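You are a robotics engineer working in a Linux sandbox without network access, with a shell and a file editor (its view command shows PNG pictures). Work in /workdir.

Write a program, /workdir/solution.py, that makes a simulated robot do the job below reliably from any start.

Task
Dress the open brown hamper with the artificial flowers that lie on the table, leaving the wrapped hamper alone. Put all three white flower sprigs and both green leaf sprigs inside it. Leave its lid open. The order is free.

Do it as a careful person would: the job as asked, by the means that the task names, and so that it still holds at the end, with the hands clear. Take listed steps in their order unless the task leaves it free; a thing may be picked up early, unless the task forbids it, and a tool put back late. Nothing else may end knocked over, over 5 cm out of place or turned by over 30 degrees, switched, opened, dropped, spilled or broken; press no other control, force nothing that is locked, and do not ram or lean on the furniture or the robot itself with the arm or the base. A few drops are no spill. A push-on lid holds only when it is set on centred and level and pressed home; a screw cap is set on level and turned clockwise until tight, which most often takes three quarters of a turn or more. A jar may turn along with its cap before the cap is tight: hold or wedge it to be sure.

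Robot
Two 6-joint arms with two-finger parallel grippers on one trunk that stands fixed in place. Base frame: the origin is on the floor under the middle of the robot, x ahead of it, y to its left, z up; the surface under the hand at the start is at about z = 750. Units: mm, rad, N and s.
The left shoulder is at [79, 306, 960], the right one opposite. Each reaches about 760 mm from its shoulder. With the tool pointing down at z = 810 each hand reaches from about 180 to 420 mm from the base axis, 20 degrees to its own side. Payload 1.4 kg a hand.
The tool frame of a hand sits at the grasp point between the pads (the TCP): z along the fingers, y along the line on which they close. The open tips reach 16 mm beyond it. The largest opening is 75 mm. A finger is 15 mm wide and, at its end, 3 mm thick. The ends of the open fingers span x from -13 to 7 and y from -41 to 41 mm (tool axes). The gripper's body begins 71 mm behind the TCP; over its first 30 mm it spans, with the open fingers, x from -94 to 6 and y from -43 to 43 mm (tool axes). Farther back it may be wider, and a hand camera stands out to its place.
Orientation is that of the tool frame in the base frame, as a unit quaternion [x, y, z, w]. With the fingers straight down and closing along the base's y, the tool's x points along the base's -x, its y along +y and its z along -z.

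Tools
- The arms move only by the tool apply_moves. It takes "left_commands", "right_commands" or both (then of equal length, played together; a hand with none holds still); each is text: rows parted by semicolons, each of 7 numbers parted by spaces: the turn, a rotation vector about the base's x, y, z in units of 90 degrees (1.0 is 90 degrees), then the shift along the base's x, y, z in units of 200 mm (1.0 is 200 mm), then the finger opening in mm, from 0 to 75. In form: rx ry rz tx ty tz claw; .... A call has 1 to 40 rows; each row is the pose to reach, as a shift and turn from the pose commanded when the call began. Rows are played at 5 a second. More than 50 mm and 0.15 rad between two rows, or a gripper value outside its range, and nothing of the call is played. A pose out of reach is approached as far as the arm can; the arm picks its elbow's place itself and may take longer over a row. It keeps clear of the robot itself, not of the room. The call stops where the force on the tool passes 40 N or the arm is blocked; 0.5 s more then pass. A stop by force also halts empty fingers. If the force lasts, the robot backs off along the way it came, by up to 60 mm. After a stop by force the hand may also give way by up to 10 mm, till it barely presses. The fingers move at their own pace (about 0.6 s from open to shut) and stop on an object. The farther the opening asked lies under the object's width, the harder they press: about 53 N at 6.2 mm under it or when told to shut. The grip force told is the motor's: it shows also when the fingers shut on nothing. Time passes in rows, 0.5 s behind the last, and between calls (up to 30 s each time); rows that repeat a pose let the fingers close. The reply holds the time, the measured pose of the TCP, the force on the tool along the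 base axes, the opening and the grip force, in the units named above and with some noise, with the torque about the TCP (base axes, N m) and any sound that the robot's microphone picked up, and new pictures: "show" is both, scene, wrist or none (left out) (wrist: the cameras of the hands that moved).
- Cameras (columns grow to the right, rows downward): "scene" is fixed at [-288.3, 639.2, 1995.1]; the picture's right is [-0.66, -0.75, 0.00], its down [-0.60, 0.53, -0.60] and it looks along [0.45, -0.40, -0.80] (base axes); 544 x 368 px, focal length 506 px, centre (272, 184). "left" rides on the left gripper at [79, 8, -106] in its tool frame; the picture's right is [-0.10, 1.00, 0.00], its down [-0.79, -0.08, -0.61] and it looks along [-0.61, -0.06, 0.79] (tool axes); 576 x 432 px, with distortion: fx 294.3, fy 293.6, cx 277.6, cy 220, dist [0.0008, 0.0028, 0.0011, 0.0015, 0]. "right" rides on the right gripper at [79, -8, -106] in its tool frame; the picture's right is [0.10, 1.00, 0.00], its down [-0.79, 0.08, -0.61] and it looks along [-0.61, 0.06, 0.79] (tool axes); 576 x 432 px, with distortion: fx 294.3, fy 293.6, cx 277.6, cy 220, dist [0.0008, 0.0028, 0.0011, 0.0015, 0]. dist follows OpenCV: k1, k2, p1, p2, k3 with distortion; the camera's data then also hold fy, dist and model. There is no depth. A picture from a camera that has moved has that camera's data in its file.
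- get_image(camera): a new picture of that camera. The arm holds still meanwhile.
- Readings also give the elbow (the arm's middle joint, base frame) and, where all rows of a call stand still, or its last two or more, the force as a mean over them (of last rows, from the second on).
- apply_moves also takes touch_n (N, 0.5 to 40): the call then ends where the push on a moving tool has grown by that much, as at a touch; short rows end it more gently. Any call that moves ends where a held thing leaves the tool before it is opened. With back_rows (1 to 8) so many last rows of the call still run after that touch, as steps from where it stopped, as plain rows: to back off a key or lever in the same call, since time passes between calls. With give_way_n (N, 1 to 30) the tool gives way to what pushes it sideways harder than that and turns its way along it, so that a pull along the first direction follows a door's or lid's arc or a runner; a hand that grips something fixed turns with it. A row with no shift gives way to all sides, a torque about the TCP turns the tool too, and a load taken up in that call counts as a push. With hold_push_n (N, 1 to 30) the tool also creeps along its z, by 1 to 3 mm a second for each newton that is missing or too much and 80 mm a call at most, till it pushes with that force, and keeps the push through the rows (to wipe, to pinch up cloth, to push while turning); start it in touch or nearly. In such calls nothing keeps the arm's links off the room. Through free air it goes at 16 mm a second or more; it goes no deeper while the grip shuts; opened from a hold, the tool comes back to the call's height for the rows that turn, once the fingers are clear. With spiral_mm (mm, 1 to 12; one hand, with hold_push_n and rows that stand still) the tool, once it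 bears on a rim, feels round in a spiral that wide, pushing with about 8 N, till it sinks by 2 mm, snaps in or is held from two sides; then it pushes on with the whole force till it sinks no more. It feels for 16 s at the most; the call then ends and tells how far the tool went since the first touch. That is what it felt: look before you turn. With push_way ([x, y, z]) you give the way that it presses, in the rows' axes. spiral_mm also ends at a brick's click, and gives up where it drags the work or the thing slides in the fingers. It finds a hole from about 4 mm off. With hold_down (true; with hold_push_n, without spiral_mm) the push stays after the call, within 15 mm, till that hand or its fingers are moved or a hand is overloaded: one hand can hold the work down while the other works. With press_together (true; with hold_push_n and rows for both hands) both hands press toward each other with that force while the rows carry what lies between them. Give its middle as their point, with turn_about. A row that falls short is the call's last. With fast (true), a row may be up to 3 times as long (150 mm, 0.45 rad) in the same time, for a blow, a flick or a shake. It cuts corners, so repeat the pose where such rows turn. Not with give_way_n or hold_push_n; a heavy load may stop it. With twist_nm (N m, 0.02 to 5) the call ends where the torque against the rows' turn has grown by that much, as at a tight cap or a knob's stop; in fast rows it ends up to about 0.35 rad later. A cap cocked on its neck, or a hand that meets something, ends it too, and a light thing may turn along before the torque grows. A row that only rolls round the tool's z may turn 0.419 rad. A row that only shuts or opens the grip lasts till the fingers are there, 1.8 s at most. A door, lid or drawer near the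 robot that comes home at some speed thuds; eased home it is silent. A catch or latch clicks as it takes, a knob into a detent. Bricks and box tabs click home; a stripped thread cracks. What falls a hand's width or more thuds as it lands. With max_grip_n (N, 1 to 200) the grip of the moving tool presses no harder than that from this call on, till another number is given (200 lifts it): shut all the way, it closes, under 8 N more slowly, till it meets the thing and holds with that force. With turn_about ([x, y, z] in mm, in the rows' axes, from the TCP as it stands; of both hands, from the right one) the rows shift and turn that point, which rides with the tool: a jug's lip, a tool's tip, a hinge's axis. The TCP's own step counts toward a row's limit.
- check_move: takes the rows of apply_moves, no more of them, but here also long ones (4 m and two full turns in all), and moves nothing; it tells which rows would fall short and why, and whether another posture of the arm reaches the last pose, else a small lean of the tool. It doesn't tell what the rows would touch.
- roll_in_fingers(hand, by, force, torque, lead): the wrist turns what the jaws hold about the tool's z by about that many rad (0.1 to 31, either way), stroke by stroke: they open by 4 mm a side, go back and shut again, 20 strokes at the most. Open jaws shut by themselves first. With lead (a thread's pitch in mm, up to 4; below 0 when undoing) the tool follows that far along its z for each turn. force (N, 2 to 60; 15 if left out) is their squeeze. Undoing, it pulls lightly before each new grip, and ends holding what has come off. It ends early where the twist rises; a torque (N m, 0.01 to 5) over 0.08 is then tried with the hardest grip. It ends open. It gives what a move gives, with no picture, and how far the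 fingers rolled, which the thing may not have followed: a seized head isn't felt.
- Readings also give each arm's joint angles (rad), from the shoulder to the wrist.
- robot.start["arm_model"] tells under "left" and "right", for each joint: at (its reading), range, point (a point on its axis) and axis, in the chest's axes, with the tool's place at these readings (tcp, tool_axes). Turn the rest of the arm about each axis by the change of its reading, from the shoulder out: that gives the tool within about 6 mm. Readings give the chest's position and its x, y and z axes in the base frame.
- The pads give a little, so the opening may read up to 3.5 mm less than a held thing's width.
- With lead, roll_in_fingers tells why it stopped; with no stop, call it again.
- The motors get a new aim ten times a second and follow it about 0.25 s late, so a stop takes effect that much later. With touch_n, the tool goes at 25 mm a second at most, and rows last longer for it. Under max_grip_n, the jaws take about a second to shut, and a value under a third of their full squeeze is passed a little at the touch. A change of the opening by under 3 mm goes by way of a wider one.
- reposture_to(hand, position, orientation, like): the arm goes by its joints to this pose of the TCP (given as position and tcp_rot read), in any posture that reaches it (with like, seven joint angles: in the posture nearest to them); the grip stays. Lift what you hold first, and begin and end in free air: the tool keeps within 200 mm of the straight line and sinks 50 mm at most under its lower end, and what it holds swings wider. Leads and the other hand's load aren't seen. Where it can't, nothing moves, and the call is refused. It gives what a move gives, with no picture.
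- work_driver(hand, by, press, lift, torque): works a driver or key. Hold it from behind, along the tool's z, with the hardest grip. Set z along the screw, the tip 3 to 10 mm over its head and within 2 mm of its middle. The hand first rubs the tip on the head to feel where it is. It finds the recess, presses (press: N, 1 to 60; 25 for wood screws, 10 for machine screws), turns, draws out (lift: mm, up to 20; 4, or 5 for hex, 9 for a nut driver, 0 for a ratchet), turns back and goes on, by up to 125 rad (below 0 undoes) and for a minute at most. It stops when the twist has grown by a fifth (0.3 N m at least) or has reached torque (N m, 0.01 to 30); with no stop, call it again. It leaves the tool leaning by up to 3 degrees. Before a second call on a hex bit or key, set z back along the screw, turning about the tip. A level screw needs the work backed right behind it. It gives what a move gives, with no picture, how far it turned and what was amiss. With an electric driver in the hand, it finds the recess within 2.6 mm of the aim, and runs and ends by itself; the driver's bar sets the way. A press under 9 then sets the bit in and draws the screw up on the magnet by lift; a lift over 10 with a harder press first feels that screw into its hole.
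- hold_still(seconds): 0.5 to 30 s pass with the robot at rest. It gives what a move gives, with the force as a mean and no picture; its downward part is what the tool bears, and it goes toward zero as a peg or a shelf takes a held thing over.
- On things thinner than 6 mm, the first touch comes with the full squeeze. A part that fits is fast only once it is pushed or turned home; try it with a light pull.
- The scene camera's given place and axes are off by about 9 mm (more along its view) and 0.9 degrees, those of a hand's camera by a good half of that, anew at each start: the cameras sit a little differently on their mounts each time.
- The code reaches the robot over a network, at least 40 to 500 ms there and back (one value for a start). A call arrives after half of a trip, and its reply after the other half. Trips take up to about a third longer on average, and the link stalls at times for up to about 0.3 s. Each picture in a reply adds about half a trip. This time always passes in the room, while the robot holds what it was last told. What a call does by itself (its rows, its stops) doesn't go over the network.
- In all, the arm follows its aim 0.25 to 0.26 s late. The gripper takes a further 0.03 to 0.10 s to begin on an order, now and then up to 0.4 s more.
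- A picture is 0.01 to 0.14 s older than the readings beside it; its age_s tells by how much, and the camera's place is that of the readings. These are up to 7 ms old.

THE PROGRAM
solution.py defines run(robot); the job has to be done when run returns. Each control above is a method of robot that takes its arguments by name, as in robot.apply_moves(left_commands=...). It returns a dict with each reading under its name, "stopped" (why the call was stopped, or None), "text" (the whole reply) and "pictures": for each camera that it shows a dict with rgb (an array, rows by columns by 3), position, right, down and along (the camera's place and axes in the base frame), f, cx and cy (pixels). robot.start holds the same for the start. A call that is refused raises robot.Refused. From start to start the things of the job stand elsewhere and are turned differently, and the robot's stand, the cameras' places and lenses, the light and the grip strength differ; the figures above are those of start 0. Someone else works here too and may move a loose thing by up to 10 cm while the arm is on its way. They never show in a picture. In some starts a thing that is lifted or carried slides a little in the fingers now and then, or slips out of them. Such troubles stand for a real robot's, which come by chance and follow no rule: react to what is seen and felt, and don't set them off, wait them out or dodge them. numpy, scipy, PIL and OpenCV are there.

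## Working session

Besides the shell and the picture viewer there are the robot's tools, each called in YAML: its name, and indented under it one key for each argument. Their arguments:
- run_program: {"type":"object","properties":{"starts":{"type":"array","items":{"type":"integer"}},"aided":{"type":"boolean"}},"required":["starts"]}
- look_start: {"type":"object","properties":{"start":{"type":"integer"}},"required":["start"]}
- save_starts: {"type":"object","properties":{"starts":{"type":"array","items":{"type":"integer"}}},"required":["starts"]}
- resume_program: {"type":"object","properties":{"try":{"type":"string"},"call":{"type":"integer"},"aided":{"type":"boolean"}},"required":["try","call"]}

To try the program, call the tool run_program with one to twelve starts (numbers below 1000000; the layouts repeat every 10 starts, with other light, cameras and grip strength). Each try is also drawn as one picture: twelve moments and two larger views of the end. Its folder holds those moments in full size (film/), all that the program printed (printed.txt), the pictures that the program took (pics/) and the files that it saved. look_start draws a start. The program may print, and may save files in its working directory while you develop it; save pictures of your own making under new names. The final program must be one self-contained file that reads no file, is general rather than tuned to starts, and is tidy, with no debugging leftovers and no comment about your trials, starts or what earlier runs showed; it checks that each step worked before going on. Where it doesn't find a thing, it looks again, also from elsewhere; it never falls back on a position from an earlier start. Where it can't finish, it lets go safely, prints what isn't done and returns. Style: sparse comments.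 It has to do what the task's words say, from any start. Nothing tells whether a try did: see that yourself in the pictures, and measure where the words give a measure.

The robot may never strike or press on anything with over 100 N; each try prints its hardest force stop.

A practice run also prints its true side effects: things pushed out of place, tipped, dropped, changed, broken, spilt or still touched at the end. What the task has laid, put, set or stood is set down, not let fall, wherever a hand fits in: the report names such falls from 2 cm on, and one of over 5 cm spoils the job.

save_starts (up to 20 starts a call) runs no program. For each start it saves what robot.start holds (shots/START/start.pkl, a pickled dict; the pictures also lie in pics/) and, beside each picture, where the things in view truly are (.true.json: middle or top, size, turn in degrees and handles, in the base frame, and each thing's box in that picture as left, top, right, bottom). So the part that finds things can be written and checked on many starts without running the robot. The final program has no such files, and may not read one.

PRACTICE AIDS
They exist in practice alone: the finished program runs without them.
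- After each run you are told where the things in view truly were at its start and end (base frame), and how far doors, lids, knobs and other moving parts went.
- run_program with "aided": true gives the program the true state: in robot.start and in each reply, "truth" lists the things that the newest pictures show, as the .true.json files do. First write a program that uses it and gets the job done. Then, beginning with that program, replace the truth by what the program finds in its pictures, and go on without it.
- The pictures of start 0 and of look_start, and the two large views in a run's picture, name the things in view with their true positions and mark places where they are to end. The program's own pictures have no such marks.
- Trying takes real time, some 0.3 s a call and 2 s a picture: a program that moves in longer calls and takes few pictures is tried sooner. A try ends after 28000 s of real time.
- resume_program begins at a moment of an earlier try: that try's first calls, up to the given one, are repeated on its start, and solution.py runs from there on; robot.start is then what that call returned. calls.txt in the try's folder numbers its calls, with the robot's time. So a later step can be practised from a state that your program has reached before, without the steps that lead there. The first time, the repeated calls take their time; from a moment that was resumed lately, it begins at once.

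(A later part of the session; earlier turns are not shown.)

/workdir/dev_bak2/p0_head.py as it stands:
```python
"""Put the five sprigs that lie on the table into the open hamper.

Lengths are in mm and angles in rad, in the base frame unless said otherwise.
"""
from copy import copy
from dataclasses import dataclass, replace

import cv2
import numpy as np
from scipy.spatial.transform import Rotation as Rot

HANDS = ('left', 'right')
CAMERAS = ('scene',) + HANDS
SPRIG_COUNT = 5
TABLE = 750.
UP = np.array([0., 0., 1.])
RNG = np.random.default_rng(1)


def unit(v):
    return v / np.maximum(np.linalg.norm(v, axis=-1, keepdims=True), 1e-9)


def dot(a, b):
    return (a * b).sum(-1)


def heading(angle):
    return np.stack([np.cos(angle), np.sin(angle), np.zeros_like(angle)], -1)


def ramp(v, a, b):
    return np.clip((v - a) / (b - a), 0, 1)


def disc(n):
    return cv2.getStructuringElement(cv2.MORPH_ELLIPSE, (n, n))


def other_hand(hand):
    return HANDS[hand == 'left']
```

```bash
cd /workdir/dev; cat p0_head.py p1_kin.py p2_hamper.py
```

```text
"""Put the five sprigs that lie on the table into the open hamper.

The hamper's outline in the pictures gives its pose and each arm's joint offsets. A hand camera finds the
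sprigs by their stems; each is pinched by the stem, carried on a planned path and laid on the hamper's floor.
Lengths are in mm and angles in rad, in the base frame unless said otherwise.
"""
from copy import copy
from dataclasses import dataclass, replace

import cv2
import numpy as np
from scipy.spatial.transform import Rotation as Rot

HANDS = ('left', 'right')
CAMERAS = ('scene',) + HANDS
SPRIG_COUNT = 5
TABLE = 750.
UP = np.array([0., 0., 1.])
RNG = np.random.default_rng(1)


def unit(v):
    return v / np.maximum(np.linalg.norm(v, axis=-1, keepdims=True), 1e-9)


def dot(a, b):
    return (a * b).sum(-1)


def heading(angle):
    return np.stack([np.cos(angle), np.sin(angle), np.zeros_like(angle)], -1)


def ramp(v, a, b):
    return np.clip((v - a) / (b - a), 0, 1)


def disc(n):
    return cv2.getStructuringElement(cv2.MORPH_ELLIPSE, (n, n))


def other_hand(hand):
    return HANDS[hand == 'left']


# ---------------------------------------------------------------- arm

ROOT = {'left': np.array([60., 300., 960.]), 'right': np.array([60., -300., 960.])}
SHOULDER_OUT, UPPER, LINK4 = 20., 264., 74.
FORE, FORE_BEND = np.hypot(245., 60.), np.arctan2(60., 245.)
WRIST = np.array([-44., 0., -166.3])
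TIP = np.array([0., 0., 16.])
STAND, MAST = (115., 892.), (-75., 35.)  # front and top; x and radius
Q_LO = np.array([-1.6, -.9, .035, -1.535, -1.535, -2.059])
Q_HI = np.array([1.6, 2.059, 2.7, 1.535, 1.535, 2.059])


def forward(hand, q):
    """Tool pose (p, R) and the places of the joints, for any number of postures."""
    out, side = heading(q[..., 0]), heading(q[..., 0] + np.pi / 2)
    pitch = np.cumsum(q[..., 1:4], -1)

    def way(a):
        return np.sin(a)[..., None] * out + np.cos(a)[..., None] * UP

    shoulder = ROOT[hand] + SHOULDER_OUT * out
    elbow = shoulder + UPPER * way(pitch[..., 0])
    knuckle = elbow + FORE * way(pitch[..., 1] - FORE_BEND)
    wrist = knuckle + LINK4 * way(pitch[..., 2])
    axis = way(pitch[..., 2] - np.pi / 2)
    z = np.cos(q[..., 4:5]) * way(pitch[..., 2]) + np.sin(q[..., 4:5]) * side
    x = -np.cos(q[..., 5:6]) * axis + np.sin(q[..., 5:6]) * np.cross(axis, z)
    R = np.stack([x, np.cross(z, x), z], -1)
    return dict(p=wrist - R @ WRIST, R=R, shoulder=shoulder, elbow=elbow, knuckle=knuckle,
                wrist=wrist, axis=axis, fore=way(pitch[..., 1]))


def inverse(hand, p, R):
    """The posture for a tool pose; out of reach, the elbow's angle comes out too small."""
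    w = p + R @ WRIST - ROOT[hand]
    q1 = np.arctan2(w[..., 1], w[..., 0])
    out, side = heading(q1), heading(q1 + np.pi / 2)
    x, z = R[..., 0], R[..., 2]
    pitch = np.arctan2(dot(z, out), z[..., 2]) % (2 * np.pi)
    axis = -np.cos(pitch)[..., None] * out + np.sin(pitch)[..., None] * UP
    r = dot(w, out) - SHOULDER_OUT - LINK4 * np.sin(pitch)
    h = w[..., 2] - LINK4 * np.cos(pitch)
    c = (r * r + h * h - UPPER ** 2 - FORE ** 2) / (2 * UPPER * FORE)
    bend = np.where(c < 1, np.arccos(np.clip(c, -1, 1)), 1 - c)
    q2 = np.arctan2(r, h) - np.arctan2(FORE * np.sin(bend), UPPER + FORE * np.cos(bend))
    q3 = bend + FORE_BEND
    q5 = np.arcsin(np.clip(dot(z, side), -1, 1))
    q6 = np.arctan2(dot(x, np.cross(axis, z)), -dot(x, axis))
    return np.stack([q1, q2, q3, pitch - q2 - q3, q5, q6], -1)


def joint_room(q):
    """How far a posture is from the joints' ends, a straight elbow, and a wrist right over the shoulder."""
    wrist_out = np.sin(np.cumsum(q[..., 1:4], -1) - [0, FORE_BEND, 0]) @ [UPPER, FORE, LINK4]
    return np.minimum.reduce([np.minimum(q - Q_LO, Q_HI - q).min(-1), (q[..., 2] - FORE_BEND - .33) / 2,
                              (wrist_out - 70) / 400])


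def tool_axes(yaw, pitch, roll):
    """Fingers down, the camera facing along yaw; pitch lifts the tips that way, roll turns about it."""
    ahead, left = heading(yaw), heading(yaw + np.pi / 2)
    cp, sp, cr, sr = (f(a)[..., None] for a in (pitch, roll) for f in (np.cos, np.sin))
    y, down = cr * left + sr * UP, sr * left - cr * UP
    return np.stack([-cp * ahead + sp * down, y, sp * ahead + cp * down], -1)


def tip_posture(hand, tip, R):
    return inverse(hand, tip - R @ TIP, R)


def hand_balls(opening):
    """Rows of x, y, z in the tool frame, radius and the clearance wanted."""
    w = opening / 2
    half = [(-2, w, 8, 7, 14), (-14, w + 2, -14, 14, 16), (-7, w + 6, -38, 13, 18), (-40, w + 6, -40, 13, 18),
            (-7, w + 10, -62, 13, 20), (-82, w + 10, -64, 13, 20),
            (-7, 34, -79, 14, 22), (-44, 34, -79, 14, 22), (-82, 34, -79, 14, 22)]
    middle = [(-44, 0, -100, 31, 25), (-44, 0, -130, 31, 28), (-82, 0, -96, 16, 22),
              (10, 0, -112, 9, 18), (35, 0, -112, 9, 18), (60, 0, -112, 9, 18), (85, 0, -114, 20, 18)]
    return np.array(half + [(x, -y, z, r, m) for x, y, z, r, m in half] + middle, float)


def arm_balls(hand, q, tool_balls):
    """Centres, radii and wanted clearances of balls that cover the arm, the tool's balls first."""
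    f = forward(hand, q)
    tool = f['p'][..., None, :] + tool_balls[..., :3] @ np.swapaxes(f['R'], -1, -2)
    links = [(f['wrist'], 36), (f['wrist'] + 48 * f['axis'], 39), (f['knuckle'], 38),
             ((f['wrist'] + f['knuckle']) / 2 + 35 * f['axis'], 36), (f['elbow'], 52)]
    links += [(f['knuckle'] - d * f['fore'], 31) for d in (45, 85, 125, 165, 210)]
    links += [(f['elbow'] + t * (f['shoulder'] - f['elbow']), 38) for t in (.25, .5, .75)]
    sizes = tool_balls.reshape(-1, *tool_balls.shape[-2:])[0]
    return (np.concatenate([tool, np.stack([c for c, _ in links], -2)], -2),
            np.r_[sizes[:, 3], [r for _, r in links]], np.r_[sizes[:, 4], [32.] * len(links)])


def robot_distance(hand, q, C, tool_count):
    """Distance of an arm's balls to the stand and the mast, and of the tool's balls to its own upper arm."""
    x, y, z = np.moveaxis(C, -1, 0)
    stand = np.hypot(np.maximum(x - STAND[0], 0), np.maximum(z - STAND[1], 0))
    d = np.minimum(stand, np.hypot(x - MAST[0], y) - MAST[1])
    f = forward(hand, q)
    way = (f['elbow'] - f['shoulder'])[..., None, :] / UPPER
    offset = C[..., :tool_count, :] - f['shoulder'][..., None, :]
    upper = np.linalg.norm(offset - np.clip(dot(offset, way), -40, UPPER)[..., None] * way, axis=-1) - 45
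    d[..., :tool_count] = np.minimum(d[..., :tool_count], upper)
    return d
# ---------------------------------------------------------------- hamper

# The hamper's own frame: origin on the table under its middle, the lid on the -x side.
RIM, FLOOR = 127., 9.
MOUTH_HALF = np.array([84., 127.])
LID_MIDDLE = np.array([-134., 0., 223.])
LID_AXES = Rot.from_euler('y', -110, degrees=True).as_matrix()
LID_BOXES = np.array([[0, 0, 0, 97, 142, 8], [0, 0, 35, 14, 55, 32], [95, 0, -28, 10, 18, 30]], float)


def rounded(a, b, r, z):
    t = np.radians([0, 30, 60, 90])
    corner = np.stack([a - r + r * np.cos(t), b - r + r * np.sin(t), np.full(4, z)], 1)
    return np.vstack([corner * [sx, sy, 1] for sx in (1, -1) for sy in (1, -1)])


BODY_HULL = np.vstack([rounded(93, 136, 20, RIM), rounded(98, 141, 25, RIM - 7), rounded(86, 130, 19, 0)])
LID_HULL = LID_MIDDLE + np.vstack([rounded(93, 138, 33, -4), rounded(97, 142, 37, 0),
                                   rounded(93, 138, 33, 4)]) @ LID_AXES.T
HULL = np.vstack([BODY_HULL, LID_HULL])


def hamper_axes(pose):
    c, s = np.cos(pose[2]), np.sin(pose[2])
    return np.array([[c, -s, 0], [s, c, 0], [0, 0, 1]])


def from_hamper(pose, P):
    return P @ hamper_axes(pose).T + [pose[0], pose[1], TABLE]


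def to_hamper(pose, P):
    return (P - [pose[0], pose[1], TABLE]) @ hamper_axes(pose)


def box_distance(P, half):
    d = [np.abs(P[..., k]) - half[k] for k in range(len(half))]
    return np.sqrt(sum(np.maximum(v, 0) ** 2 for v in d)) + np.minimum(np.maximum.reduce(d), 0)


def hamper_distance(pose, P):
    """Distance to the walls, the lid, its handle and its loop."""
    L = to_hamper(pose, P).astype(np.float32)
    height = np.clip(L[..., 2] / (RIM - 7), 0, 1)
    wall = box_distance(L, (64 + 9 * height, 108 + 8 * height)) - 18
    d = np.hypot(wall, np.maximum(L[..., 2] - RIM + 7, 0)) - 4 - 3 * height
    L = ((L - LID_MIDDLE) @ LID_AXES).astype(np.float32)
    for box in LID_BOXES.astype(np.float32):
        d = np.minimum(d, box_distance(L - box[:3], box[3:]))
    return d


def in_hamper(pose, P):
    return box_distance(to_hamper(pose, P), MOUTH_HALF) < 0


def hamper_hides(pose, eye, points):
    """Whether a wall or the lid stands between each eye and each point."""
    a, b = to_hamper(pose, eye)[..., None, :], to_hamper(pose, points)

    def crosses(u, v, half):
        enter, leave = 0, 1
        for k in range(3):
            t = [(sign * half[k] - u[..., k]) / (v[..., k] - u[..., k] + 1e-6) for sign in (-1, 1)]
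            enter, leave = np.maximum(enter, np.minimum(*t)), np.minimum(leave, np.maximum(*t))
        return enter < leave

    wall = np.where(in_hamper(pose, points), ~crosses(a - UP * RIM, b - UP * RIM, (*MOUTH_HALF, .1)),
                    crosses(a, b, (100, 143, RIM)))
    return wall | crosses((a - LID_MIDDLE) @ LID_AXES, (b - LID_MIDDLE) @ LID_AXES, (102, 147, 14))
```

```bash
cd /workdir/dev; cat p3_view.py p4_sprig.py
```

```text
# ---------------------------------------------------------------- pictures

def read_pose(reply, hand):
    return np.array(reply[hand + '_position'], float), Rot.from_quat(reply[hand + '_tcp_rot']).as_matrix()


def lookup(layer, uv, outside=0.):
    flat = uv.reshape(-1, uv.shape[-2], 2).astype(np.float32)
    found = cv2.remap(layer.astype(np.float32), flat, None, cv2.INTER_LINEAR, borderValue=(outside,) * 3)
    return found.reshape(uv.shape[:-1] + layer.shape[2:])


def white_balanced(rgb):
    image = rgb.astype(np.float32) + 4
    sample = image[::4, ::4].reshape(-1, 3)
    lo, hi = sample.min(1), sample.max(1)
    grey = sample[(lo > .72 * hi) & (lo > 70) & (hi < 255)]
    return image / np.median(grey / grey.mean(1, keepdims=True), 0) if len(grey) > 50 else image


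class View:
    """One picture with the readings beside it. A camera is a pair of place and axes."""

    def __init__(self, reply, name):
        picture = reply['pictures'][name]
        self.name = name
        self.image = white_balanced(picture['rgb'])
        self.size = np.array(self.image.shape[1::-1])
        self.focal = np.array([picture['f'], picture.get('fy', picture['f'])])
        self.centre = np.array([picture['cx'], picture['cy']])
        self.distortion = picture.get('dist', np.zeros(5))
        self.given = np.array(picture['position']), np.stack([picture[k] for k in ('right', 'down', 'along')], 1)
        self.postures = {hand: inverse(hand, *read_pose(reply, hand)) for hand in HANDS}
        if name in HANDS:
            p, R = read_pose(reply, name)
            self.mount = (self.given[0] - p) @ R, R.T @ self.given[1]
        r, g, b = cv2.split(np.log(cv2.GaussianBlur(self.image, (0, 0), 1.2)))
        redness = (r - g) / np.maximum(r - b, .1)
        self.wicker = ramp(r - b, .25, .5) * ramp(redness, .2, .35) * ramp(redness, .9, .75)
        self.hidden = self.robot_mask(reply)
        if name == 'scene':
            self.hidden |= self.clutter_mask()

    def camera(self, error):
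        """Where the camera truly is, given the scene camera's error or the arm's joint offsets."""
        if self.name == 'scene':
            return nudged(self.given, error)
        return self.hand_camera(self.postures[self.name] + error)

    def hand_camera(self, q):
        f = forward(self.name, q)
        return f['p'] + f['R'] @ self.mount[0], f['R'] @ self.mount[1]

    def project(self, camera, P):
        local = (P - camera[0][..., None, :]) @ camera[1]
        depth = local[..., 2]
        x, y = (local[..., k] / np.maximum(depth, 1) for k in (0, 1))
        k1, k2, p1, p2, k3 = self.distortion
        r2 = np.minimum(x * x + y * y, 3)
        radial, bent = 1 + r2 * (k1 + r2 * (k2 + r2 * k3)), r2 < 3
        u = x * radial + bent * (2 * p1 * x * y + p2 * (r2 + 2 * x * x))
        v = y * radial + bent * (2 * p2 * x * y + p1 * (r2 + 2 * y * y))
        return np.stack([u, v], -1) * self.focal + self.centre, depth

    def finger_mask(self, opening):
        w = opening / 2
        finger = np.array([[6, w, 16], [-9, w, 16], [6, w + 4, 16], [6, w, -71], [6, w + 23, -60],
                           [6, w + 23, -71], [-94, w, -62]])
        rail = np.array([[x, y, z] for x in (6, -94) for y in (-50, 50) for z in (-66, -85)])
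        mask = np.zeros(self.size[::-1], np.uint8)
        for part in (finger, finger * [1, -1, 1], rail):
            cv2.fillConvexPoly(mask, cv2.convexHull(self.project(self.mount, part)[0].astype(np.int32)), 1)
        return cv2.dilate(mask, disc(25))

    def robot_mask(self, reply):
        mask = np.zeros(self.size[::-1], np.uint8)
        for hand in HANDS:
            opening = reply[hand + '_grip_width']
            if hand == self.name:
                mask |= self.finger_mask(opening)
                continue
            centres, radii, _ = arm_balls(hand, self.postures[hand], hand_balls(opening))
            for uv, depth, radius in zip(*self.project(self.given, centres), radii):
                if depth > 100:
                    cv2.circle(mask, tuple(map(int, uv)), int(self.focal[0] * (radius + 14) / depth), 1, -1)
        return mask > 0

    def clutter_mask(self):
        """Large patterned or coloured things other than wicker: the hamper may be behind them."""
        colour = np.log(cv2.GaussianBlur(self.image, (0, 0), .8))
        shade = colour.mean(-1)
        rough = cv2.blur(np.abs(shade - cv2.GaussianBlur(shade, (0, 0), 2.5)), (9, 9)) > .03
        busy = (rough | (cv2.blur(np.ptp(colour, axis=-1), (7, 7)) > .13)) & (self.wicker < .5)
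        return cv2.morphologyEx(cv2.medianBlur(busy.astype(np.uint8), 9), cv2.MORPH_OPEN, disc(31)) > 0


def nudged(camera, error):
    return camera[0] + error[3:], Rot.from_rotvec(error[:3]).as_matrix() @ camera[1]


def hamper_outlines(view, camera, pose):
    """The body's and the lid's outline in a picture: corners in the hamper's frame, their pixels and depths."""
    eye = to_hamper(pose, camera[0]), hamper_axes(pose).T @ camera[1]
    outlines = []
    for part in (BODY_HULL, LID_HULL):
        ahead = (part - eye[0]) @ eye[1][:, 2] - 25
        front, behind = ahead > 0, ahead <= 0
        if behind.any():
            t = ahead[front, None] / (ahead[front, None] - ahead[behind])
            cuts = part[front, None] + t[..., None] * (part[behind] - part[front, None])
            part = np.vstack([part[front], cuts.reshape(-1, 3)])
        if len(part):
            uv, depth = view.project(eye, part)
            corners = cv2.convexHull(uv.astype(np.float32), returnPoints=False)[:, 0]
            outlines.append((part[corners], uv[corners].astype(np.float32), depth[corners]))
    return outlines


def hamper_edges(view, camera, pose, reach):
    """Points of the model's outline, with the normal and the place of the wicker's edge next to each."""
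    outlines = hamper_outlines(view, camera, pose)
    points, spots, normals = [], [], []
    for corners, uv, depth in outlines:
        others = [other for _, other, _ in outlines if other is not uv]
        for j in range(len(uv)):
            i, length = j - 1, np.linalg.norm(uv[j] - uv[j - 1])
            count = int(length / 9 + .6)
            t = (np.arange(count) + .5) / max(count, 1)
            along = uv[i] + np.outer(t, uv[j] - uv[i])
            inside = ((along > 0) & (along < view.size)).all(1)
            for share, spot in zip((t * depth[i] / (t * depth[i] + (1 - t) * depth[j]))[inside], along[inside]):
                if all(cv2.pointPolygonTest(other, tuple(spot), True) < -3 for other in others):
                    points.append(corners[i] + share * (corners[j] - corners[i]))
                    spots.append(spot)
                    normals.append((uv[j] - uv[i])[::-1] * [1, -1] / length)
    if not points:
        return np.zeros((0, 3)), np.zeros((0, 2)), np.zeros(0), 0
    points, spots, normals = np.array(points), np.array(spots), np.array(normals)
    steps = np.arange(-reach - 4, reach + 5)
    profile = lookup(view.wicker, spots[:, None] + steps[:, None] * normals[:, None])
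    fall = -cv2.filter2D(profile, -1, np.array([[-1, -1, -1.2, -1.4, 0, 1.4, 1.2, 1, 1]]) / 4.6)[:, 4:-4]
    best = np.argmax(fall * (1 - .3 * (steps[4:-4] / reach) ** 2), 1)
    found = spots + steps[4 + best, None] * normals
    shown = lookup(view.hidden, spots, 1.) < .1
    good = shown & (fall[np.arange(len(best)), best] > .6) & (lookup(view.hidden, found + 5 * normals, 1.) < .1)
    return points[good], normals[good], dot(found, normals)[good], shown.sum()


class Calibration:
    """A running estimate of the hamper's pose, the scene camera's error and each arm's joint offsets."""

    PARTS = dict(hamper=slice(0, 3), scene=slice(3, 9), left=slice(9, 15), right=slice(15, 21))
    UNKNOWN_POSE = np.array([25., 25., .15])

    def __init__(self, views):
        joints = np.radians([.9, .9, .9, 2.3, 2.3, 2.3])
        self.state = np.zeros(21)
        information = np.diag(np.r_[self.UNKNOWN_POSE, [.01] * 3, [5.] * 3, joints, joints] ** -2)
        for hand in HANDS:
            q = views[0].postures[hand]
            lever = (forward(hand, q + 1e-3 * np.eye(6))['p'] - forward(hand, q)['p']) / 1e-3
            information[self.PARTS[hand], self.PARTS[hand]] += lever @ lever.T / 9. ** 2
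        self.covariance = np.linalg.inv(information)

    def __getitem__(self, part):
        return self.state[self.PARTS[part]]

    def camera(self, view):
        return view.camera(self[view.name])

    def overlap(self, views, poses):
        """How well the hamper's shape at each pose covers the wicker in the views."""
        score = np.zeros(len(poses))
        for view in views:
            camera = self.camera(view)
            worth = np.where(view.hidden & (view.wicker < .5), 0, view.wicker - .45).astype(np.float32)
            worth = cv2.resize(worth, None, fx=.25, fy=.25, interpolation=cv2.INTER_AREA)
            middle = np.r_[np.median(poses[:, :2], 0), TABLE + RIM]
            worth *= (max(np.linalg.norm(camera[0] - middle), 300) * 4 / view.focal[0] / 300) ** 2
            for k, pose in enumerate(poses):
                mask = np.zeros(worth.shape, np.uint8)
                for _, uv, _ in hamper_outlines(view, camera, pose):
                    cv2.fillConvexPoly(mask, np.round(uv * 2 - 3).astype(np.int32), 1, shift=3)
                score[k] += worth[mask > 0].sum()
        return score

    def locate(self, views, lo=(200, -400, -4.), hi=(750, 400, 4.), first=4000):
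        pose, cost = search(lambda X: -self.overlap(views, X), lo, hi, first, 16, first // 32)
        return pose, -cost

    def restart_at(self, pose):
        self.state, self.covariance = np.r_[pose, self.state[3:]], self.covariance.copy()
        self.covariance[:3], self.covariance[:, :3] = 0, 0
        self.covariance[:3, :3] = np.diag(self.UNKNOWN_POSE ** 2)

    def follow(self, views):
        """Refine, but start anew from a better place if the hamper has been moved."""
        old, moved = self['hamper'], copy(self)
        far, near = np.array([130, 130, .7]), np.array([14, 14, .08])
        staying = moved.locate(views, old - near, old + near, 160)[1]
        share = self.refine(views)
        pose, score = moved.locate(views, old - far, old + far, 800) if share > .5 else moved.locate(views)
        pose[2] = old[2] + (pose[2] - old[2] + np.pi) % (2 * np.pi) - np.pi
        if (np.abs(pose - old) > 1.5 * near).any() and score > 1.03 * staying + .01:
            moved.restart_at(pose)
            new_share = moved.refine(views)
            say('hamper moved?', old, pose, moved['hamper'], '%.2f %.2f %.2f %.2f' % (score, staying, new_share, share))
            if new_share > max(share - .03, .5):
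                self.state, self.covariance, share = moved.state, moved.covariance, new_share
        return share

    def touch(self, hand, q):
        """Take in that the fingertips bear on the table at the read posture q."""
        f = forward(hand, q + self[hand] + np.vstack([np.zeros(6), 1e-3 * np.eye(6)]))
        heights = (f['p'] + f['R'] @ TIP)[:, 2] - TABLE
        slope = np.zeros(len(self.state))
        slope[self.PARTS[hand]] = (heights[1:] - heights[0]) / 1e-3
        spread = self.covariance @ slope
        gain = spread / (slope @ spread + 1.5 ** 2)
        self.state = self.state - gain * heights[0]
        self.covariance = self.covariance - np.outer(gain, spread)

    def refine(self, views):
        """Fit the state to the outline in the views; tells which share of the outline was matched."""
        drift = np.r_[2., 2., .01, np.zeros(6), np.radians([.12, .12, .12, .3, .3, .3] * 2)]
        own = np.concatenate([[.001] * 3 + [1.] * 3 if v.name == 'scene' else [.008] * 3 + [2.5] * 3 for v in views])
        prior = np.diag(np.r_[np.zeros(21), own ** -2])
        prior[:21, :21] = np.linalg.inv(self.covariance + np.diag(drift ** 2))
        start = np.r_[self.state, 0 * own]
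        x, steps = start.copy(), .01 / np.sqrt(np.diag(prior))

        def camera(x, k):
            return nudged(views[k].camera(x[self.PARTS[views[k].name]]), x[21 + 6 * k:27 + 6 * k])

        def misfit(x, k, points, normals, places):
            uv, depth = views[k].project(camera(x, k), from_hamper(x[:3], points))
            return (dot(uv, normals) - places) / (1.5 + 4 * views[k].focal[0] / depth)

        for reach in (40, 30, 20, 14, 10, 8):
            H, g, matched, shown = prior.copy(), prior @ (start - x), 0, 0
            for k, view in enumerate(views):
                pixels = reach // 3 + 2 if view.name == 'scene' else reach
                *edges, count = hamper_edges(view, camera(x, k), x[:3], pixels)
                r = misfit(x, k, *edges)
                J = np.zeros((len(r), len(x)))
                for i in np.r_[0:3, self.PARTS[view.name], 21 + 6 * k:27 + 6 * k]:
                    J[:, i] = (misfit(x + steps[i] * np.eye(len(x))[i], k, *edges) - r) / steps[i]
                weight = 1 / (1 + (r / (reach / 12)) ** 2)
                H += J.T @ (J * weight[:, None])
                g -= J.T @ (r * weight)
                matched, shown = matched + (np.abs(r) < 1).sum(), shown + count
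            x += np.linalg.solve(H, g)
        share = matched / max(shown, 1)
        if share > .35:
            self.state, self.covariance = x[:21], np.linalg.inv(H)[:21, :21]
        return share


# ---------------------------------------------------------------- sprigs

@dataclass(eq=False)
class Sprig:
    """A sprig on the table. Places along it are counted from the origin toward its head.

    The bare stem runs from tail to neck; at the grips on it, the fingers have that much room on either side.
    """
    origin: np.ndarray
    angle: float
    tail: float
    neck: float
    head: float
    whole: bool
    grips: np.ndarray
    room: float
    pattern: np.ndarray

    def at(self, s):
        return self.origin + np.asarray(s)[..., None] * heading(self.angle)

    def points(self, count=7):
        return self.at(np.linspace(self.tail, self.head, count))

    def along(self, point):
        return dot(point - self.origin, heading(self.angle))

    def distance(self, point):
        return np.linalg.norm(point - self.at(np.clip(self.along(point), self.tail, self.head)), axis=-1)


class TopView:
    """A hand camera's picture laid flat on a level plane, at 1 mm a pixel."""

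    def __init__(self, view, camera, height):
        rise = camera[0][2] - height - 4
        far = min(2.4 * rise, 620.)
        grid = np.stack(np.meshgrid(*(np.linspace(0, n, 9) for n in view.size)), -1).reshape(-1, 2)
        rays = unit(np.c_[(grid - view.centre) / view.focal, np.ones(len(grid))] @ camera[1].T)
        hits = camera[0][:2] + rays[:, :2] * np.minimum(rise / np.maximum(-rays[:, 2], 1e-3), far)[:, None]
        lo, hi = np.floor(hits.min(0)), np.ceil(hits.max(0)) + 2
        self.corner = np.r_[lo, height]
        self.places = np.dstack(np.broadcast_arrays(*np.meshgrid(*map(np.arange, lo, hi)), height + 4))
        uv, _ = view.project(camera, self.places)
        self.shown = lookup(np.ones(view.size[::-1]), uv) > .999
        self.shown &= np.linalg.norm(self.places - camera[0], axis=-1) < far
        flat = lookup(cv2.GaussianBlur(view.image, (0, 0), .7), uv, 1.)
        colour = np.log(cv2.GaussianBlur(np.where(self.shown[..., None], flat, 1), (0, 0), .7))
        r, g, b = cv2.split(colour)
        self.green = (g - (r + b) / 2 > .06) & (g - r > .015) & (g - b > .03) & self.shown
        self.dark = cv2.morphologyEx(r, cv2.MORPH_CLOSE, disc(13)) - r
        behind = cv2.morphologyEx(colour, cv2.MORPH_CLOSE, disc(13))
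        white = np.percentile(b[self.shown], 95) if self.shown.any() else 0
        near_green = cv2.dilate(self.green.astype(np.uint8), disc(7)) > 0
        fingers = (lookup(view.hidden, uv) > .5) & (r < white - .8) & ~near_green
        fingers = cv2.dilate(cv2.morphologyEx(fingers.astype(np.uint8), cv2.MORPH_OPEN, disc(3)), disc(7)) > 0
        self.bright = (behind[..., 0] > white - .85) & (behind[..., 1] > white - .95) & self.shown & ~fingers
        self.stem = self.green & (self.dark > .18)

    def strip(self, layer, origin, angle, reach=260, width=32):
        """The layer along a line: rows run across it, columns along it, with the origin in the middle."""
        c, s = np.cos(angle), np.sin(angle)
        x, y = origin[:2] - self.corner[:2]
        M = np.array([[c, -s, x - reach * c + width * s], [s, c, y - reach * s - width * c]])
        return cv2.warpAffine(layer.astype(np.float32), M, (2 * reach + 1, 2 * width + 1),
                              flags=cv2.INTER_LINEAR | cv2.WARP_INVERSE_MAP)

    def pattern(self, origin, angle):
        """The green along a line, blurred; not a number where the table is hidden."""
        green = cv2.GaussianBlur(self.strip(self.green, origin, angle), (0, 0), 2.5)
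        return np.where(self.strip(self.bright | self.green, origin, angle) > .5, green, np.nan)


def longest_run(values, gap):
    """Mask of the biggest group of values with no wider gap in it."""
    order = np.sort(values)
    group = max(np.split(order, np.flatnonzero(np.diff(order) > gap) + 1), key=len)
    return (values >= group[0]) & (values <= group[-1])


def stem_lines(top):
    """Straight, thin, green lines, each as its middle, its angle and half its length."""
    thin = top.stem & (cv2.dilate(cv2.morphologyEx(top.green.astype(np.uint8), cv2.MORPH_OPEN, disc(11)), disc(5)) == 0)
    points = top.places[thin] * [1, 1, 0] + UP * top.corner[2]
    angles = np.radians(np.arange(0, 180, 1.))
    lines = []
    for _ in range(14):
        if len(points) < 70:
            break
        offsets = (points - points.mean(0)) @ heading(angles + np.pi / 2).T
        bins = ((offsets - offsets.min()) / 2).astype(int)
        votes = np.array([np.bincount(column, minlength=bins.max() + 2) for column in bins.T])
        k, offset = np.unravel_index(np.argmax(votes[:, :-1] + votes[:, 1:]), (len(votes), bins.max() + 1))
        angle, near = angles[k], (bins[:, k] == offset) | (bins[:, k] == offset + 1)
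        for _ in range(3):
            near[near] = longest_run(points[near] @ heading(angle), 42)
            middle = points[near].mean(0)
            way = np.linalg.eigh((points[near] - middle).T @ (points[near] - middle))[1][:, -1]
            angle, used = np.arctan2(way[1], way[0]), near
            near = np.abs((points - middle) @ heading(angle + np.pi / 2)) < 3.5
        s = (points - middle) @ heading(angle)
        lo, hi = s[used].min(), s[used].max()
        if len(np.unique(np.round(s[used]))) >= 38 and used.sum() > 70:
            lines.append((middle + heading(angle) * (lo + hi) / 2, angle, (hi - lo) / 2))
        beside = np.abs((points - middle) @ heading(angle + np.pi / 2)) < 5
        points = points[~(used | (beside & (s > lo - 2) & (s < hi + 2)))]
    return lines


def describe_sprig(top, origin, angle, foreign):
    """Trace a sprig along a line; foreign marks the other stems. None if the line is no sprig."""
    green, stem, bright, other, dark = (top.strip(layer, origin, angle)
                                        for layer in (top.green, top.stem, top.bright, foreign, top.dark))
    s = np.arange(green.shape[1]) - green.shape[1] // 2
    side = np.abs(np.arange(len(green)) - len(green) // 2)[:, None]
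    clutter = ((green > .5) | ((dark > .4) & (bright > .5))) & (side > 4)
    room = np.where(clutter, side, 32).min(0)
    thickness = (dark * (side <= 3)).sum(0)
    open_table = (bright * (side == 8)).sum(0) > 1.5
    bare = ((stem * (side <= 2)).sum(0) > 1) & (room > 8) & open_table
    if bare.sum() < 30:
        return None
    bare &= thickness > .55 * np.median(thickness[bare])
    bare = cv2.morphologyEx(bare.astype(np.uint8)[None], cv2.MORPH_OPEN, np.ones((1, 7), np.uint8))[0] > 0
    if bare.sum() < 30:
        return None
    bare[bare] = longest_run(s[bare], 50)
    ends = s[bare].min(), s[bare].max()
    room = cv2.erode(np.where(bare, room, 0).astype(np.uint8)[None], np.ones((1, 23), np.uint8))[0]
    best = min(room.max(), 22)
    if best == 0:
        return None
    leaves = ((green > .5) | ((dark > .3) & (bright > .5))) & (other < .5)

    def trace(end, sign):
        """The amount and the length of the foliage beyond an end, and whether the end and its tip are in view."""
        beyond = (s - end) * sign
        columns = (leaves & (side < 14 + .5 * beyond) & (beyond > 3) & (beyond < 95)).sum(0)
        reached = np.sort(np.r_[0, beyond[columns >= 3]])
        length = np.split(reached, np.flatnonzero(np.diff(reached) > 42) + 1)[0][-1]
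        clear = [(bright * (side <= 6))[:, (beyond > at + 3) & (beyond <= at + 10)].sum() > 80 for at in (0, length)]
        return columns[beyond <= length].sum(), length, *clear

    traces = trace(ends[0], -1), trace(ends[1], 1)
    sign = 1 if traces[1][0] >= traces[0][0] else -1
    (_, _, tail_seen, _), (amount, length, _, head_seen) = traces[::sign]
    tail, neck = sign * np.array(ends[::sign])
    head = neck + length + 3
    behind = np.sort(tail - sign * s[((green * (side <= 2)).sum(0) > 1) & (sign * s <= tail)])
    tail -= np.split(np.r_[0, behind], np.flatnonzero(np.diff(np.r_[0, behind]) > 4) + 1)[0][-1]
    whole = amount > 40 and tail_seen and head_seen and 125 < head - tail < 245
    angle += np.pi * (sign < 0)
    grips = np.sort(sign * s[room >= best]).astype(float)
    return Sprig(origin, angle, tail - 1, neck, head, whole, grips, best, top.pattern(origin, angle))


def find_sprigs(top):
    lines = stem_lines(top)
    masks = []
    for middle, angle, half in lines:
        ends = (middle + np.outer([-half, half], heading(angle)) - top.corner)[:, :2].round().astype(int)
        masks.append(cv2.line(np.zeros(top.green.shape, np.uint8), *map(tuple, ends.tolist()), 1, 7))
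    sprigs = []
    for (middle, angle, _), own in zip(lines, masks):
        sprig = describe_sprig(top, middle, angle, sum(masks) - own > 0)
        if sprig and not any(known.distance(sprig.at(np.median(sprig.grips))) < 6 for known in sprigs):
            sprigs.append(sprig)
    return sprigs


def match_sprig(sprig, top, spot, tolerance):
    """The sprig as a nearer picture of the spot shows it, or None if it no longer lies there."""
    shifts = np.arange(-80, 81, 2)
    for middle, angle, _ in stem_lines(top):
        turn = (angle - sprig.angle + np.pi / 2) % np.pi - np.pi / 2
        way = heading(sprig.angle + turn)
        foot = middle + dot(spot - middle, way) * way
        if abs(turn) > .2 or np.linalg.norm((foot - spot)[:2]) > tolerance:
            continue
        origin = foot - sprig.along(spot) * way
        pattern = top.pattern(origin, sprig.angle + turn)
        moved = np.array([np.roll(pattern, -shift, 1) for shift in shifts])
        amount = np.nansum(moved ** 2 + sprig.pattern ** 2, (1, 2)) + 1
        misfit = np.nansum((moved - sprig.pattern) ** 2, (1, 2)) / amount
        best = np.argmin(misfit + .1 * (shifts / 80) ** 2 + .0005 * np.abs(shifts))
        say('match', shifts[best], '%.2f' % misfit[best], (misfit[::8] * 100).round())
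        if abs(shifts[best]) < tolerance + 10 and misfit[best] < .5:
            return replace(sprig, origin=origin + shifts[best] * way, angle=sprig.angle + turn)
    return None
```

```bash
cd /workdir/runs; ls; ls 015_start89 015_start89/film; cat 015_start89/printed.txt | head -60
```

```text
002_start0
003_start5
004_start0
005_start1
005_start2
005_start3
005_start4
006_start21
006_start23
006_start25
006_start27
007_start32
007_start34
007_start36
007_start37
007_start38
007_start39
008_start27
008_start40
008_start43
008_start45
012_start105
012_start106
012_start118
012_start123
012_start13
012_start140
013_start52
013_start54
013_start59
014_start52
014_start61
014_start64
014_start67
014_start70
014_start78
015_start81
015_start86
015_start89
015_start89:
calls.txt
film
film.png
log.pkl
pics
printed.txt
say.txt
solution.py

015_start89/film:
00_0s.png
01_40s.png
02_83s.png
03_121s.png
04_159s.png
05_221s.png
06_283s.png
07_356s.png
08_443s.png
09_482s.png
10_513s.png
11_554s.png
test drop at [ 419.5 -298.1  825.5]
Step given up: the sprig slipped out of the fingers
test drop at [ 450.6 -231.8  895.5]
Step given up: the sprig slipped out of the fingers
Step given up: the fingers did not get down to the table
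Step given up: the fingers did not get down to the table
Step given up: the fingers did not get down to the table
Step given up: the fingers did not get down to the table
Step given up: the fingers did not get down to the table
Step given up: the fingers did not get down to the table
Step given up: the fingers did not get down to the table
Step given up: the fingers did not get down to the table
Step given up: the fingers did not get down to the table
Step given up: the fingers did not get down to the table
Not done: only 4 of the 5 sprigs are known to be in the hamper
```

```bash
cd /workdir/runs/015_start89; grep -n -A14 "^transfer" say.txt | sed -n 75,175p | cut -c1-200; ls pics | tail -60 | tr '\n' ' '; sed -n 80,112p calls.txt | cut -c1-160
```

```text
137_right.json 137_right.png 137_scene.json 137_scene.png 138_right.json 138_right.png 138_scene.json 138_scene.png 139_right.json 139_right.png 143_right.json 143_right.png 143_scene.json 143_scene.png 144_right.json 144_right.png 144_scene.json 144_scene.png 145_right.json 145_right.png 149_right.json 149_right.png 149_scene.json 149_scene.png 150_right.json 150_right.png 150_scene.json 150_scene.png 151_right.json 151_right.png 155_right.json 155_right.png 155_scene.json 155_scene.png 156_right.json 156_right.png 156_scene.json 156_scene.png 157_right.json 157_right.png 161_right.json 161_right.png 161_scene.json 161_scene.png 162_right.json 162_right.png 162_scene.json 162_scene.png 163_right.json 163_right.png 167_right.json 167_right.png 167_scene.json 167_scene.png 168_right.json 168_right.png 168_scene.json 168_scene.png 169_right.json 169_right.png 80 260.6 s apply_moves
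81 266.9 s apply_moves
82 270.7 s apply_moves
83 272.7 s apply_moves
84 273.5 s apply_moves
85 274.9 s apply_moves
86 278.1 s apply_moves
87 283.2 s apply_moves
88 289.7 s apply_moves
89 293.1 s apply_moves
90 296.1 s apply_moves
91 299.8 s apply_moves
92 300.9 s apply_moves
93 303.5 s apply_moves
94 308.9 s apply_moves
95 317.1 s apply_moves
96 320.1 s apply_moves
97 323.2 s apply_moves
98 324.4 s apply_moves
99 327.0 s apply_moves
100 330.9 s apply_moves
101 337.1 s apply_moves
102 340.2 s apply_moves
103 343.3 s apply_moves
104 344.5 s apply_moves
105 347.1 s apply_moves
106 351.8 s apply_moves
107 355.6 s apply_moves
108 361.4 s apply_moves
109 365.4 s apply_moves
110 372.0 s apply_moves
111 377.8 s apply_moves
112 385.7 s apply_moves
```

```bash
cd /workdir/runs/015_start89; tail -130 say.txt | cut -c1-220 | head -90; grep -c . say.txt; grep -E "low |pressed" say.txt | cut -c1-120
```

```text
[94 t309] found [<[ 531. -196.] a314 L178 st137 r22 W>]
[94 t309] transfer right <[ 531. -196.] a314 L178 st137 r22 W> [75.4  0.9 -2.9 12.1  0.2] cost 2.9 False 0
[94 t309] path -0.00 -0.00 0.00
[95 t317] hamper [415.6   6.9 204.8] share 0.95 [array([ 0.6, -0.5,  0.1,  0.3, -3.3, -0.1]), array([-1. ,  0.9, -0.6,  3.7, -0.7, -2.6])]
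[95 t317] match -4 0.05 [47. 40. 35. 43. 30. 11. 49. 54. 59. 66. 71.]
[95 t317] again (array([-2.9,  2.7,  0. ]), -1)
[96 t320] hamper [415.6   6.9 204.8] share 0.00 [array([ 0.6, -0.5,  0.1,  0.3, -3.3, -0.1]), array([-1. ,  0.9, -0.6,  3.7, -0.7, -2.6])]
[96 t320] match -4 0.04 [57. 47. 40. 24. 13.  7. 34. 36. 43. 51. 62.]
[96 t320] again (array([-3.3,  2.4,  0. ]), 0)
[96 t320] low [16.1 -3.  42.2] offset 0.5
[97 t323] pressed [28.6 -4.6 27.5] [26.5 -4.4 43. ] [-6.8, -2.5, 13.4]
[99 t327] look right gain 0.88 cost -17.2
[99 t327] path -0.00 -0.00 3.02
[100 t331] hamper [415.7   7.7 204.7] share 0.93 [array([ 0.6, -0.5,  0.1,  0.4, -3.3, -0.1]), array([-1.1,  1. , -0.7,  4. , -0.5, -3.1])]
[100 t331] found [<[ 532. -199.] a313 L189 st138 r22 W>]
[100 t331] transfer right <[ 532. -199.] a313 L189 st138 r22 W> [78.7  0.  -2.7 11.7  0. ] cost 2.8 False 0
[100 t331] path -0.00 -0.00 2.02
[101 t337] hamper [415.4   7.3 204.8] share 0.95 [array([ 0.7, -0.5,  0.1,  0.4, -3.3, -0.1]), array([-1.2,  1. , -0.7,  4.1, -0.4, -3.1])]
[101 t337] match -4 0.01 [78. 72. 67. 63. 40.  5. 55. 61. 66. 71. 76.]
[101 t337] again (array([-4.7,  1.1,  0. ]), 0)
[102 t340] hamper [415.4   7.3 204.8] share 0.00 [array([ 0.7, -0.5,  0.1,  0.4, -3.3, -0.1]), array([-1.2,  1. , -0.7,  4.1, -0.4, -3.1])]
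[102 t340] match -2 0.01 [79. 72. 65. 60. 33.  2. 38. 45. 51. 59. 68.]
[102 t340] again (array([-1.5,  1.3,  0. ]), 1)
[102 t340] low [14.7  1.4 44.8] offset 0.5
[103 t343] pressed [27.3 -5.5 23.3] [25.3 -5.4 38.9] [-11.5, -1.7, 11.8]
[105 t347] look right gain 0.89 cost -17.0
[105 t347] path -0.00 -0.00 0.06
[107 t356] hamper [415.9   6.6 204.9] share 0.92 [array([ 0.7, -0.5,  0.1,  0.4, -3.3, -0.1]), array([-1.2,  1. , -0.8,  4. , -0.1, -3.4])]
[107 t356] found [<[ 528. -203.] a314 L185 st136 r22>]
[107 t356] look left gain 0.78 cost -14.7
[107 t356] path -0.00 -0.00 2.62
[109 t365] path 0.17 0.17 0.21
[111 t378] hamper [417.3   7.  205.1] share 0.96 [array([-0.2, -0.5,  0.3,  1.2, -4.2, -1.2]), array([-1.2,  1.1, -0.8,  4. , -0.1, -3.4])]
[111 t378] found [<[ 523. -202.] a312 L173 st125 r22 W>]
[111 t378] transfer right <[ 523. -202.] a312 L173 st125 r22 W> [86.4  1.  -2.4  8.4  0.4] cost 2.1 False 0
[111 t378] path 0.09 0.09 1.09
[113 t390] path -0.00 -0.00 3.06
[115 t398] hamper [416.6   6.6 205.1] share 0.96 [array([-0.2, -0.5,  0.3,  1.2, -4.3, -1.2]), array([-1.3,  1.1, -0.9,  4. , -0.1, -3.4])]
[115 t398] match 8 0.02 [83. 76. 70. 64. 62. 24. 21. 61. 64. 69. 75.]
[115 t398] again (array([11. , -0.5,  0. ]), 1)
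[116 t401] hamper [416.6   6.6 205.1] share 0.00 [array([-0.2, -0.5,  0.3,  1.2, -4.3, -1.2]), array([-1.3,  1.1, -0.9,  4. , -0.1, -3.4])]
[116 t401] match 0 0.02 [84. 76. 67. 62. 41.  2. 36. 45. 53. 61. 71.]
[116 t401] again (array([-0.3, -0.3,  0. ]), 0)
[116 t401] low [10.5  1.9 49.1] offset 0.5
[117 t404] pressed [12.3 -2.4 31.2] [11.2 -2.4 45.8] [-10.6, -0.8, 15.7]
[119 t408] look right gain 0.89 cost -17.5
[119 t408] path -0.00 -0.00 0.00
[120 t413] hamper [416.4   7.2 205. ] share 0.95 [array([-0.2, -0.5,  0.3,  1.3, -4.3, -1.2]), array([-1.3,  1.1, -0.9,  4. , -0.4, -3.5])]
[120 t413] found [<[ 534. -197.] a314 L187 st137 r22 W>]
[120 t413] transfer right <[ 534. -197.] a314 L187 st137 r22 W> [79.9  0.3 -4.  10.8  0.2] cost 3.0 False 0
[120 t413] path -0.00 -0.00 0.00
[121 t421] hamper [416.2   6.9 204.8] share 0.96 [array([-0.2, -0.5,  0.3,  1.3, -4.3, -1.2]), array([-1.3,  1.2, -0.9,  4.1, -0.2, -3.3])]
[121 t421] match -4 0.03 [74. 67. 61. 56. 34.  9. 50. 54. 60. 64. 71.]
[121 t421] again (array([-6. , -0.2,  0. ]), -1)
[122 t424] hamper [416.2   6.9 204.8] share 0.00 [array([-0.2, -0.5,  0.3,  1.3, -4.3, -1.2]), array([-1.3,  1.2, -0.9,  4.1, -0.2, -3.3])]
[122 t424] match -4 0.03 [80. 70. 61. 56. 28.  5. 38. 41. 45. 52. 59.]
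[122 t424] again (array([-2.9,  2.7,  0. ]), 1)
[122 t424] low [21.  -3.1 38.1] offset 0.5
[123 t427] pressed [26.3 -5.2 27.3] [24.3 -5.  42.9] [-8.5, -3.0, 11.5]
[125 t430] look right gain 0.89 cost -17.5
[125 t430] path -0.00 -0.00 2.00
[126 t436] hamper [416.3   7.5 204.9] share 0.97 [array([-0.1, -0.5,  0.3,  1.3, -4.3, -1.2]), array([-1.3,  1.2, -0.8,  4.1, -0.2, -3.5])]
[126 t436] found [<[ 534. -198.] a314 L186 st138 r22 W>]
[126 t436] transfer right <[ 534. -198.] a314 L186 st138 r22 W> [72.6  1.  -4.3 10.5  3. ] cost 2.9 False 0
[126 t436] path -0.00 -0.00 0.00
[127 t443] hamper [416.3   7.  204.9] share 0.97 [array([-0.1, -0.5,  0.3,  1.3, -4.3, -1.2]), array([-1.4,  1.2, -0.8,  4.2, -0.2, -3.5])]
[127 t443] match -4 0.02 [66. 63. 57. 52. 32.  8. 49. 53. 59. 65. 71.]
[127 t443] again (array([-6. , -0.2,  0. ]), 0)
[128 t446] hamper [416.3   7.  204.9] share 0.00 [array([-0.1, -0.5,  0.3,  1.3, -4.3, -1.2]), array([-1.4,  1.2, -0.8,  4.2, -0.2, -3.5])]
[128 t446] match -6 0.02 [65. 62. 54. 44. 20.  9. 36. 40. 48. 56. 65.]
[128 t446] again (array([-4.3,  4.2,  0. ]), 0)
[128 t446] low [13.5 -5.  44.6] offset 0.5
[129 t450] pressed [34.5 -7.  27.6] [32.1 -6.8 43.6] [-10.4, -2.8, 12.4]
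[131 t453] look right gain 0.89 cost -17.5
[131 t453] path -0.00 -0.00 2.00
[132 t459] hamper [416.2   7.7 204.9] share 0.94 [array([-0.1, -0.5,  0.3,  1.3, -4.3, -1.2]), array([-1.3,  1.2, -0.8,  4.1, -0.2, -3.7])]
[132 t459] found [<[ 533. -198.] a314 L186 st137 r22 W>]
[132 t459] transfer right <[ 533. -198.] a314 L186 st137 r22 W> [77.2  0.1 -5.2 10.2  0.7] cost 2.9 False 0
[132 t459] path -0.00 -0.00 3.06
[133 t467] hamper [415.8   7.7 204.9] share 0.96 [array([-0.1, -0.5,  0.3,  1.3, -4.3, -1.2]), array([-1.5,  1.2, -0.8,  4.2, -0.1, -3.5])]
[133 t467] match -6 0.03 [58. 53. 54. 53. 30. 13. 50. 54. 58. 65. 71.]
[133 t467] again (array([-6.7,  1.9,  0. ]), 0)
[134 t470] hamper [415.8   7.7 204.9] share 0.00 [array([-0.1, -0.5,  0.3,  1.3, -4.3, -1.2]), array([-1.5,  1.2, -0.8,  4.2, -0.1, -3.5])]
[134 t470] match -2 0.04 [65. 53. 46. 36. 30.  5. 37. 40. 48. 55. 67.]
[134 t470] again (array([-2.4,  0.5,  0. ]), 0)
[134 t470] low [15.4 -1.1 43.5] offset 0.5
[135 t473] pressed [27.1 -3.2 30. ] [24.9 -2.9 45.8] [-11.4, -2.6, 12.7]
[137 t477] look right gain 0.89 cost -17.4
[137 t477] path -0.00 -0.00 1.02
[138 t482] hamper [415.8   7.9 204.9] share 0.93 [array([-0.1, -0.5,  0.3,  1.3, -4.3, -1.2]), array([-1.5,  1.2, -0.7,  4.2, -0.1, -3.7])]
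290
[7 t38] low [ 6.9 -3.7 30.8] offset 0.0
[8 t40] pressed [-0.5 -0.7 -3.2] [-0.7 -0.8 10.9] [-4.8, -0.4, 9.3]
[16 t65] low [ 4.3  4.8 35. ] offset 1.0
[17 t68] pressed [2.  0.8 3.4] [ 1.9  0.8 17.5] [-3.1, 0.4, 10.7]
[36 t134] low [-1.1  5.5 31.2] offset -1.0
[37 t137] pressed [-0.6  0.8 10. ] [-0.1  0.7 24. ] [-3.5, -0.1, 13.1]
[50 t177] low [ 0.2 -0.9 34.3] offset -1.5
[51 t180] pressed [ 0.3 -1.  -0.9] [ 0.4 -1.1 13.2] [-3.0, -0.1, 9.4]
[66 t228] low [ 2.4 -1.8 28.7] offset 0.0
[67 t231] pressed [-0.2 -0.3 -3.3] [-0.3 -0.3 10.7] [-4.4, -0.5, 8.8]
[76 t254] low [ 4.9  0.9 32.1] offset 0.5
[77 t256] pressed [0.1 0.5 0.1] [-0.1  0.6 14.1] [-1.1, -0.6, 9.5]
[90 t296] low [15.2 -5.2 56.2] offset 0.0
[91 t300] pressed [41.   1.5 41.5] [37.7  1.5 57.4] [-15.6, -3.2, 23.5]
[96 t320] low [16.1 -3.  42.2] offset 0.5
[97 t323] pressed [28.6 -4.6 27.5] [26.5 -4.4 43. ] [-6.8, -2.5, 13.4]
[102 t340] low [14.7  1.4 44.8] offset 0.5
[103 t343] pressed [27.3 -5.5 23.3] [25.3 -5.4 38.9] [-11.5, -1.7, 11.8]
[116 t401] low [10.5  1.9 49.1] offset 0.5
[117 t404] pressed [12.3 -2.4 31.2] [11.2 -2.4 45.8] [-10.6, -0.8, 15.7]
[122 t424] low [21.  -3.1 38.1] offset 0.5
[123 t427] pressed [26.3 -5.2 27.3] [24.3 -5.  42.9] [-8.5, -3.0, 11.5]
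[128 t446] low [13.5 -5.  44.6] offset 0.5
[129 t450] pressed [34.5 -7.  27.6] [32.1 -6.8 43.6] [-10.4, -2.8, 12.4]
[134 t470] low [15.4 -1.1 43.5] offset 0.5
[135 t473] pressed [27.1 -3.2 30. ] [24.9 -2.9 45.8] [-11.4, -2.6, 12.7]
[140 t493] low [18.4 -3.7 43.5] offset 0.5
[141 t496] pressed [33.4 -6.8 27.7] [30.9 -6.4 43.9] [-7.7, -4.6, 11.9]
[146 t516] low [19.6 -4.2 43.6] offset 0.5
[147 t520] pressed [35.7 -5.4 27.5] [33.  -5.  43.8] [-3.0, -4.1, 12.0]
[152 t539] low [14.7 -3.3 43.8] offset 0.5
[153 t542] pressed [35.3 -6.3 25.4] [32.8 -5.9 41.6] [-10.1, -3.7, 11.8]
```

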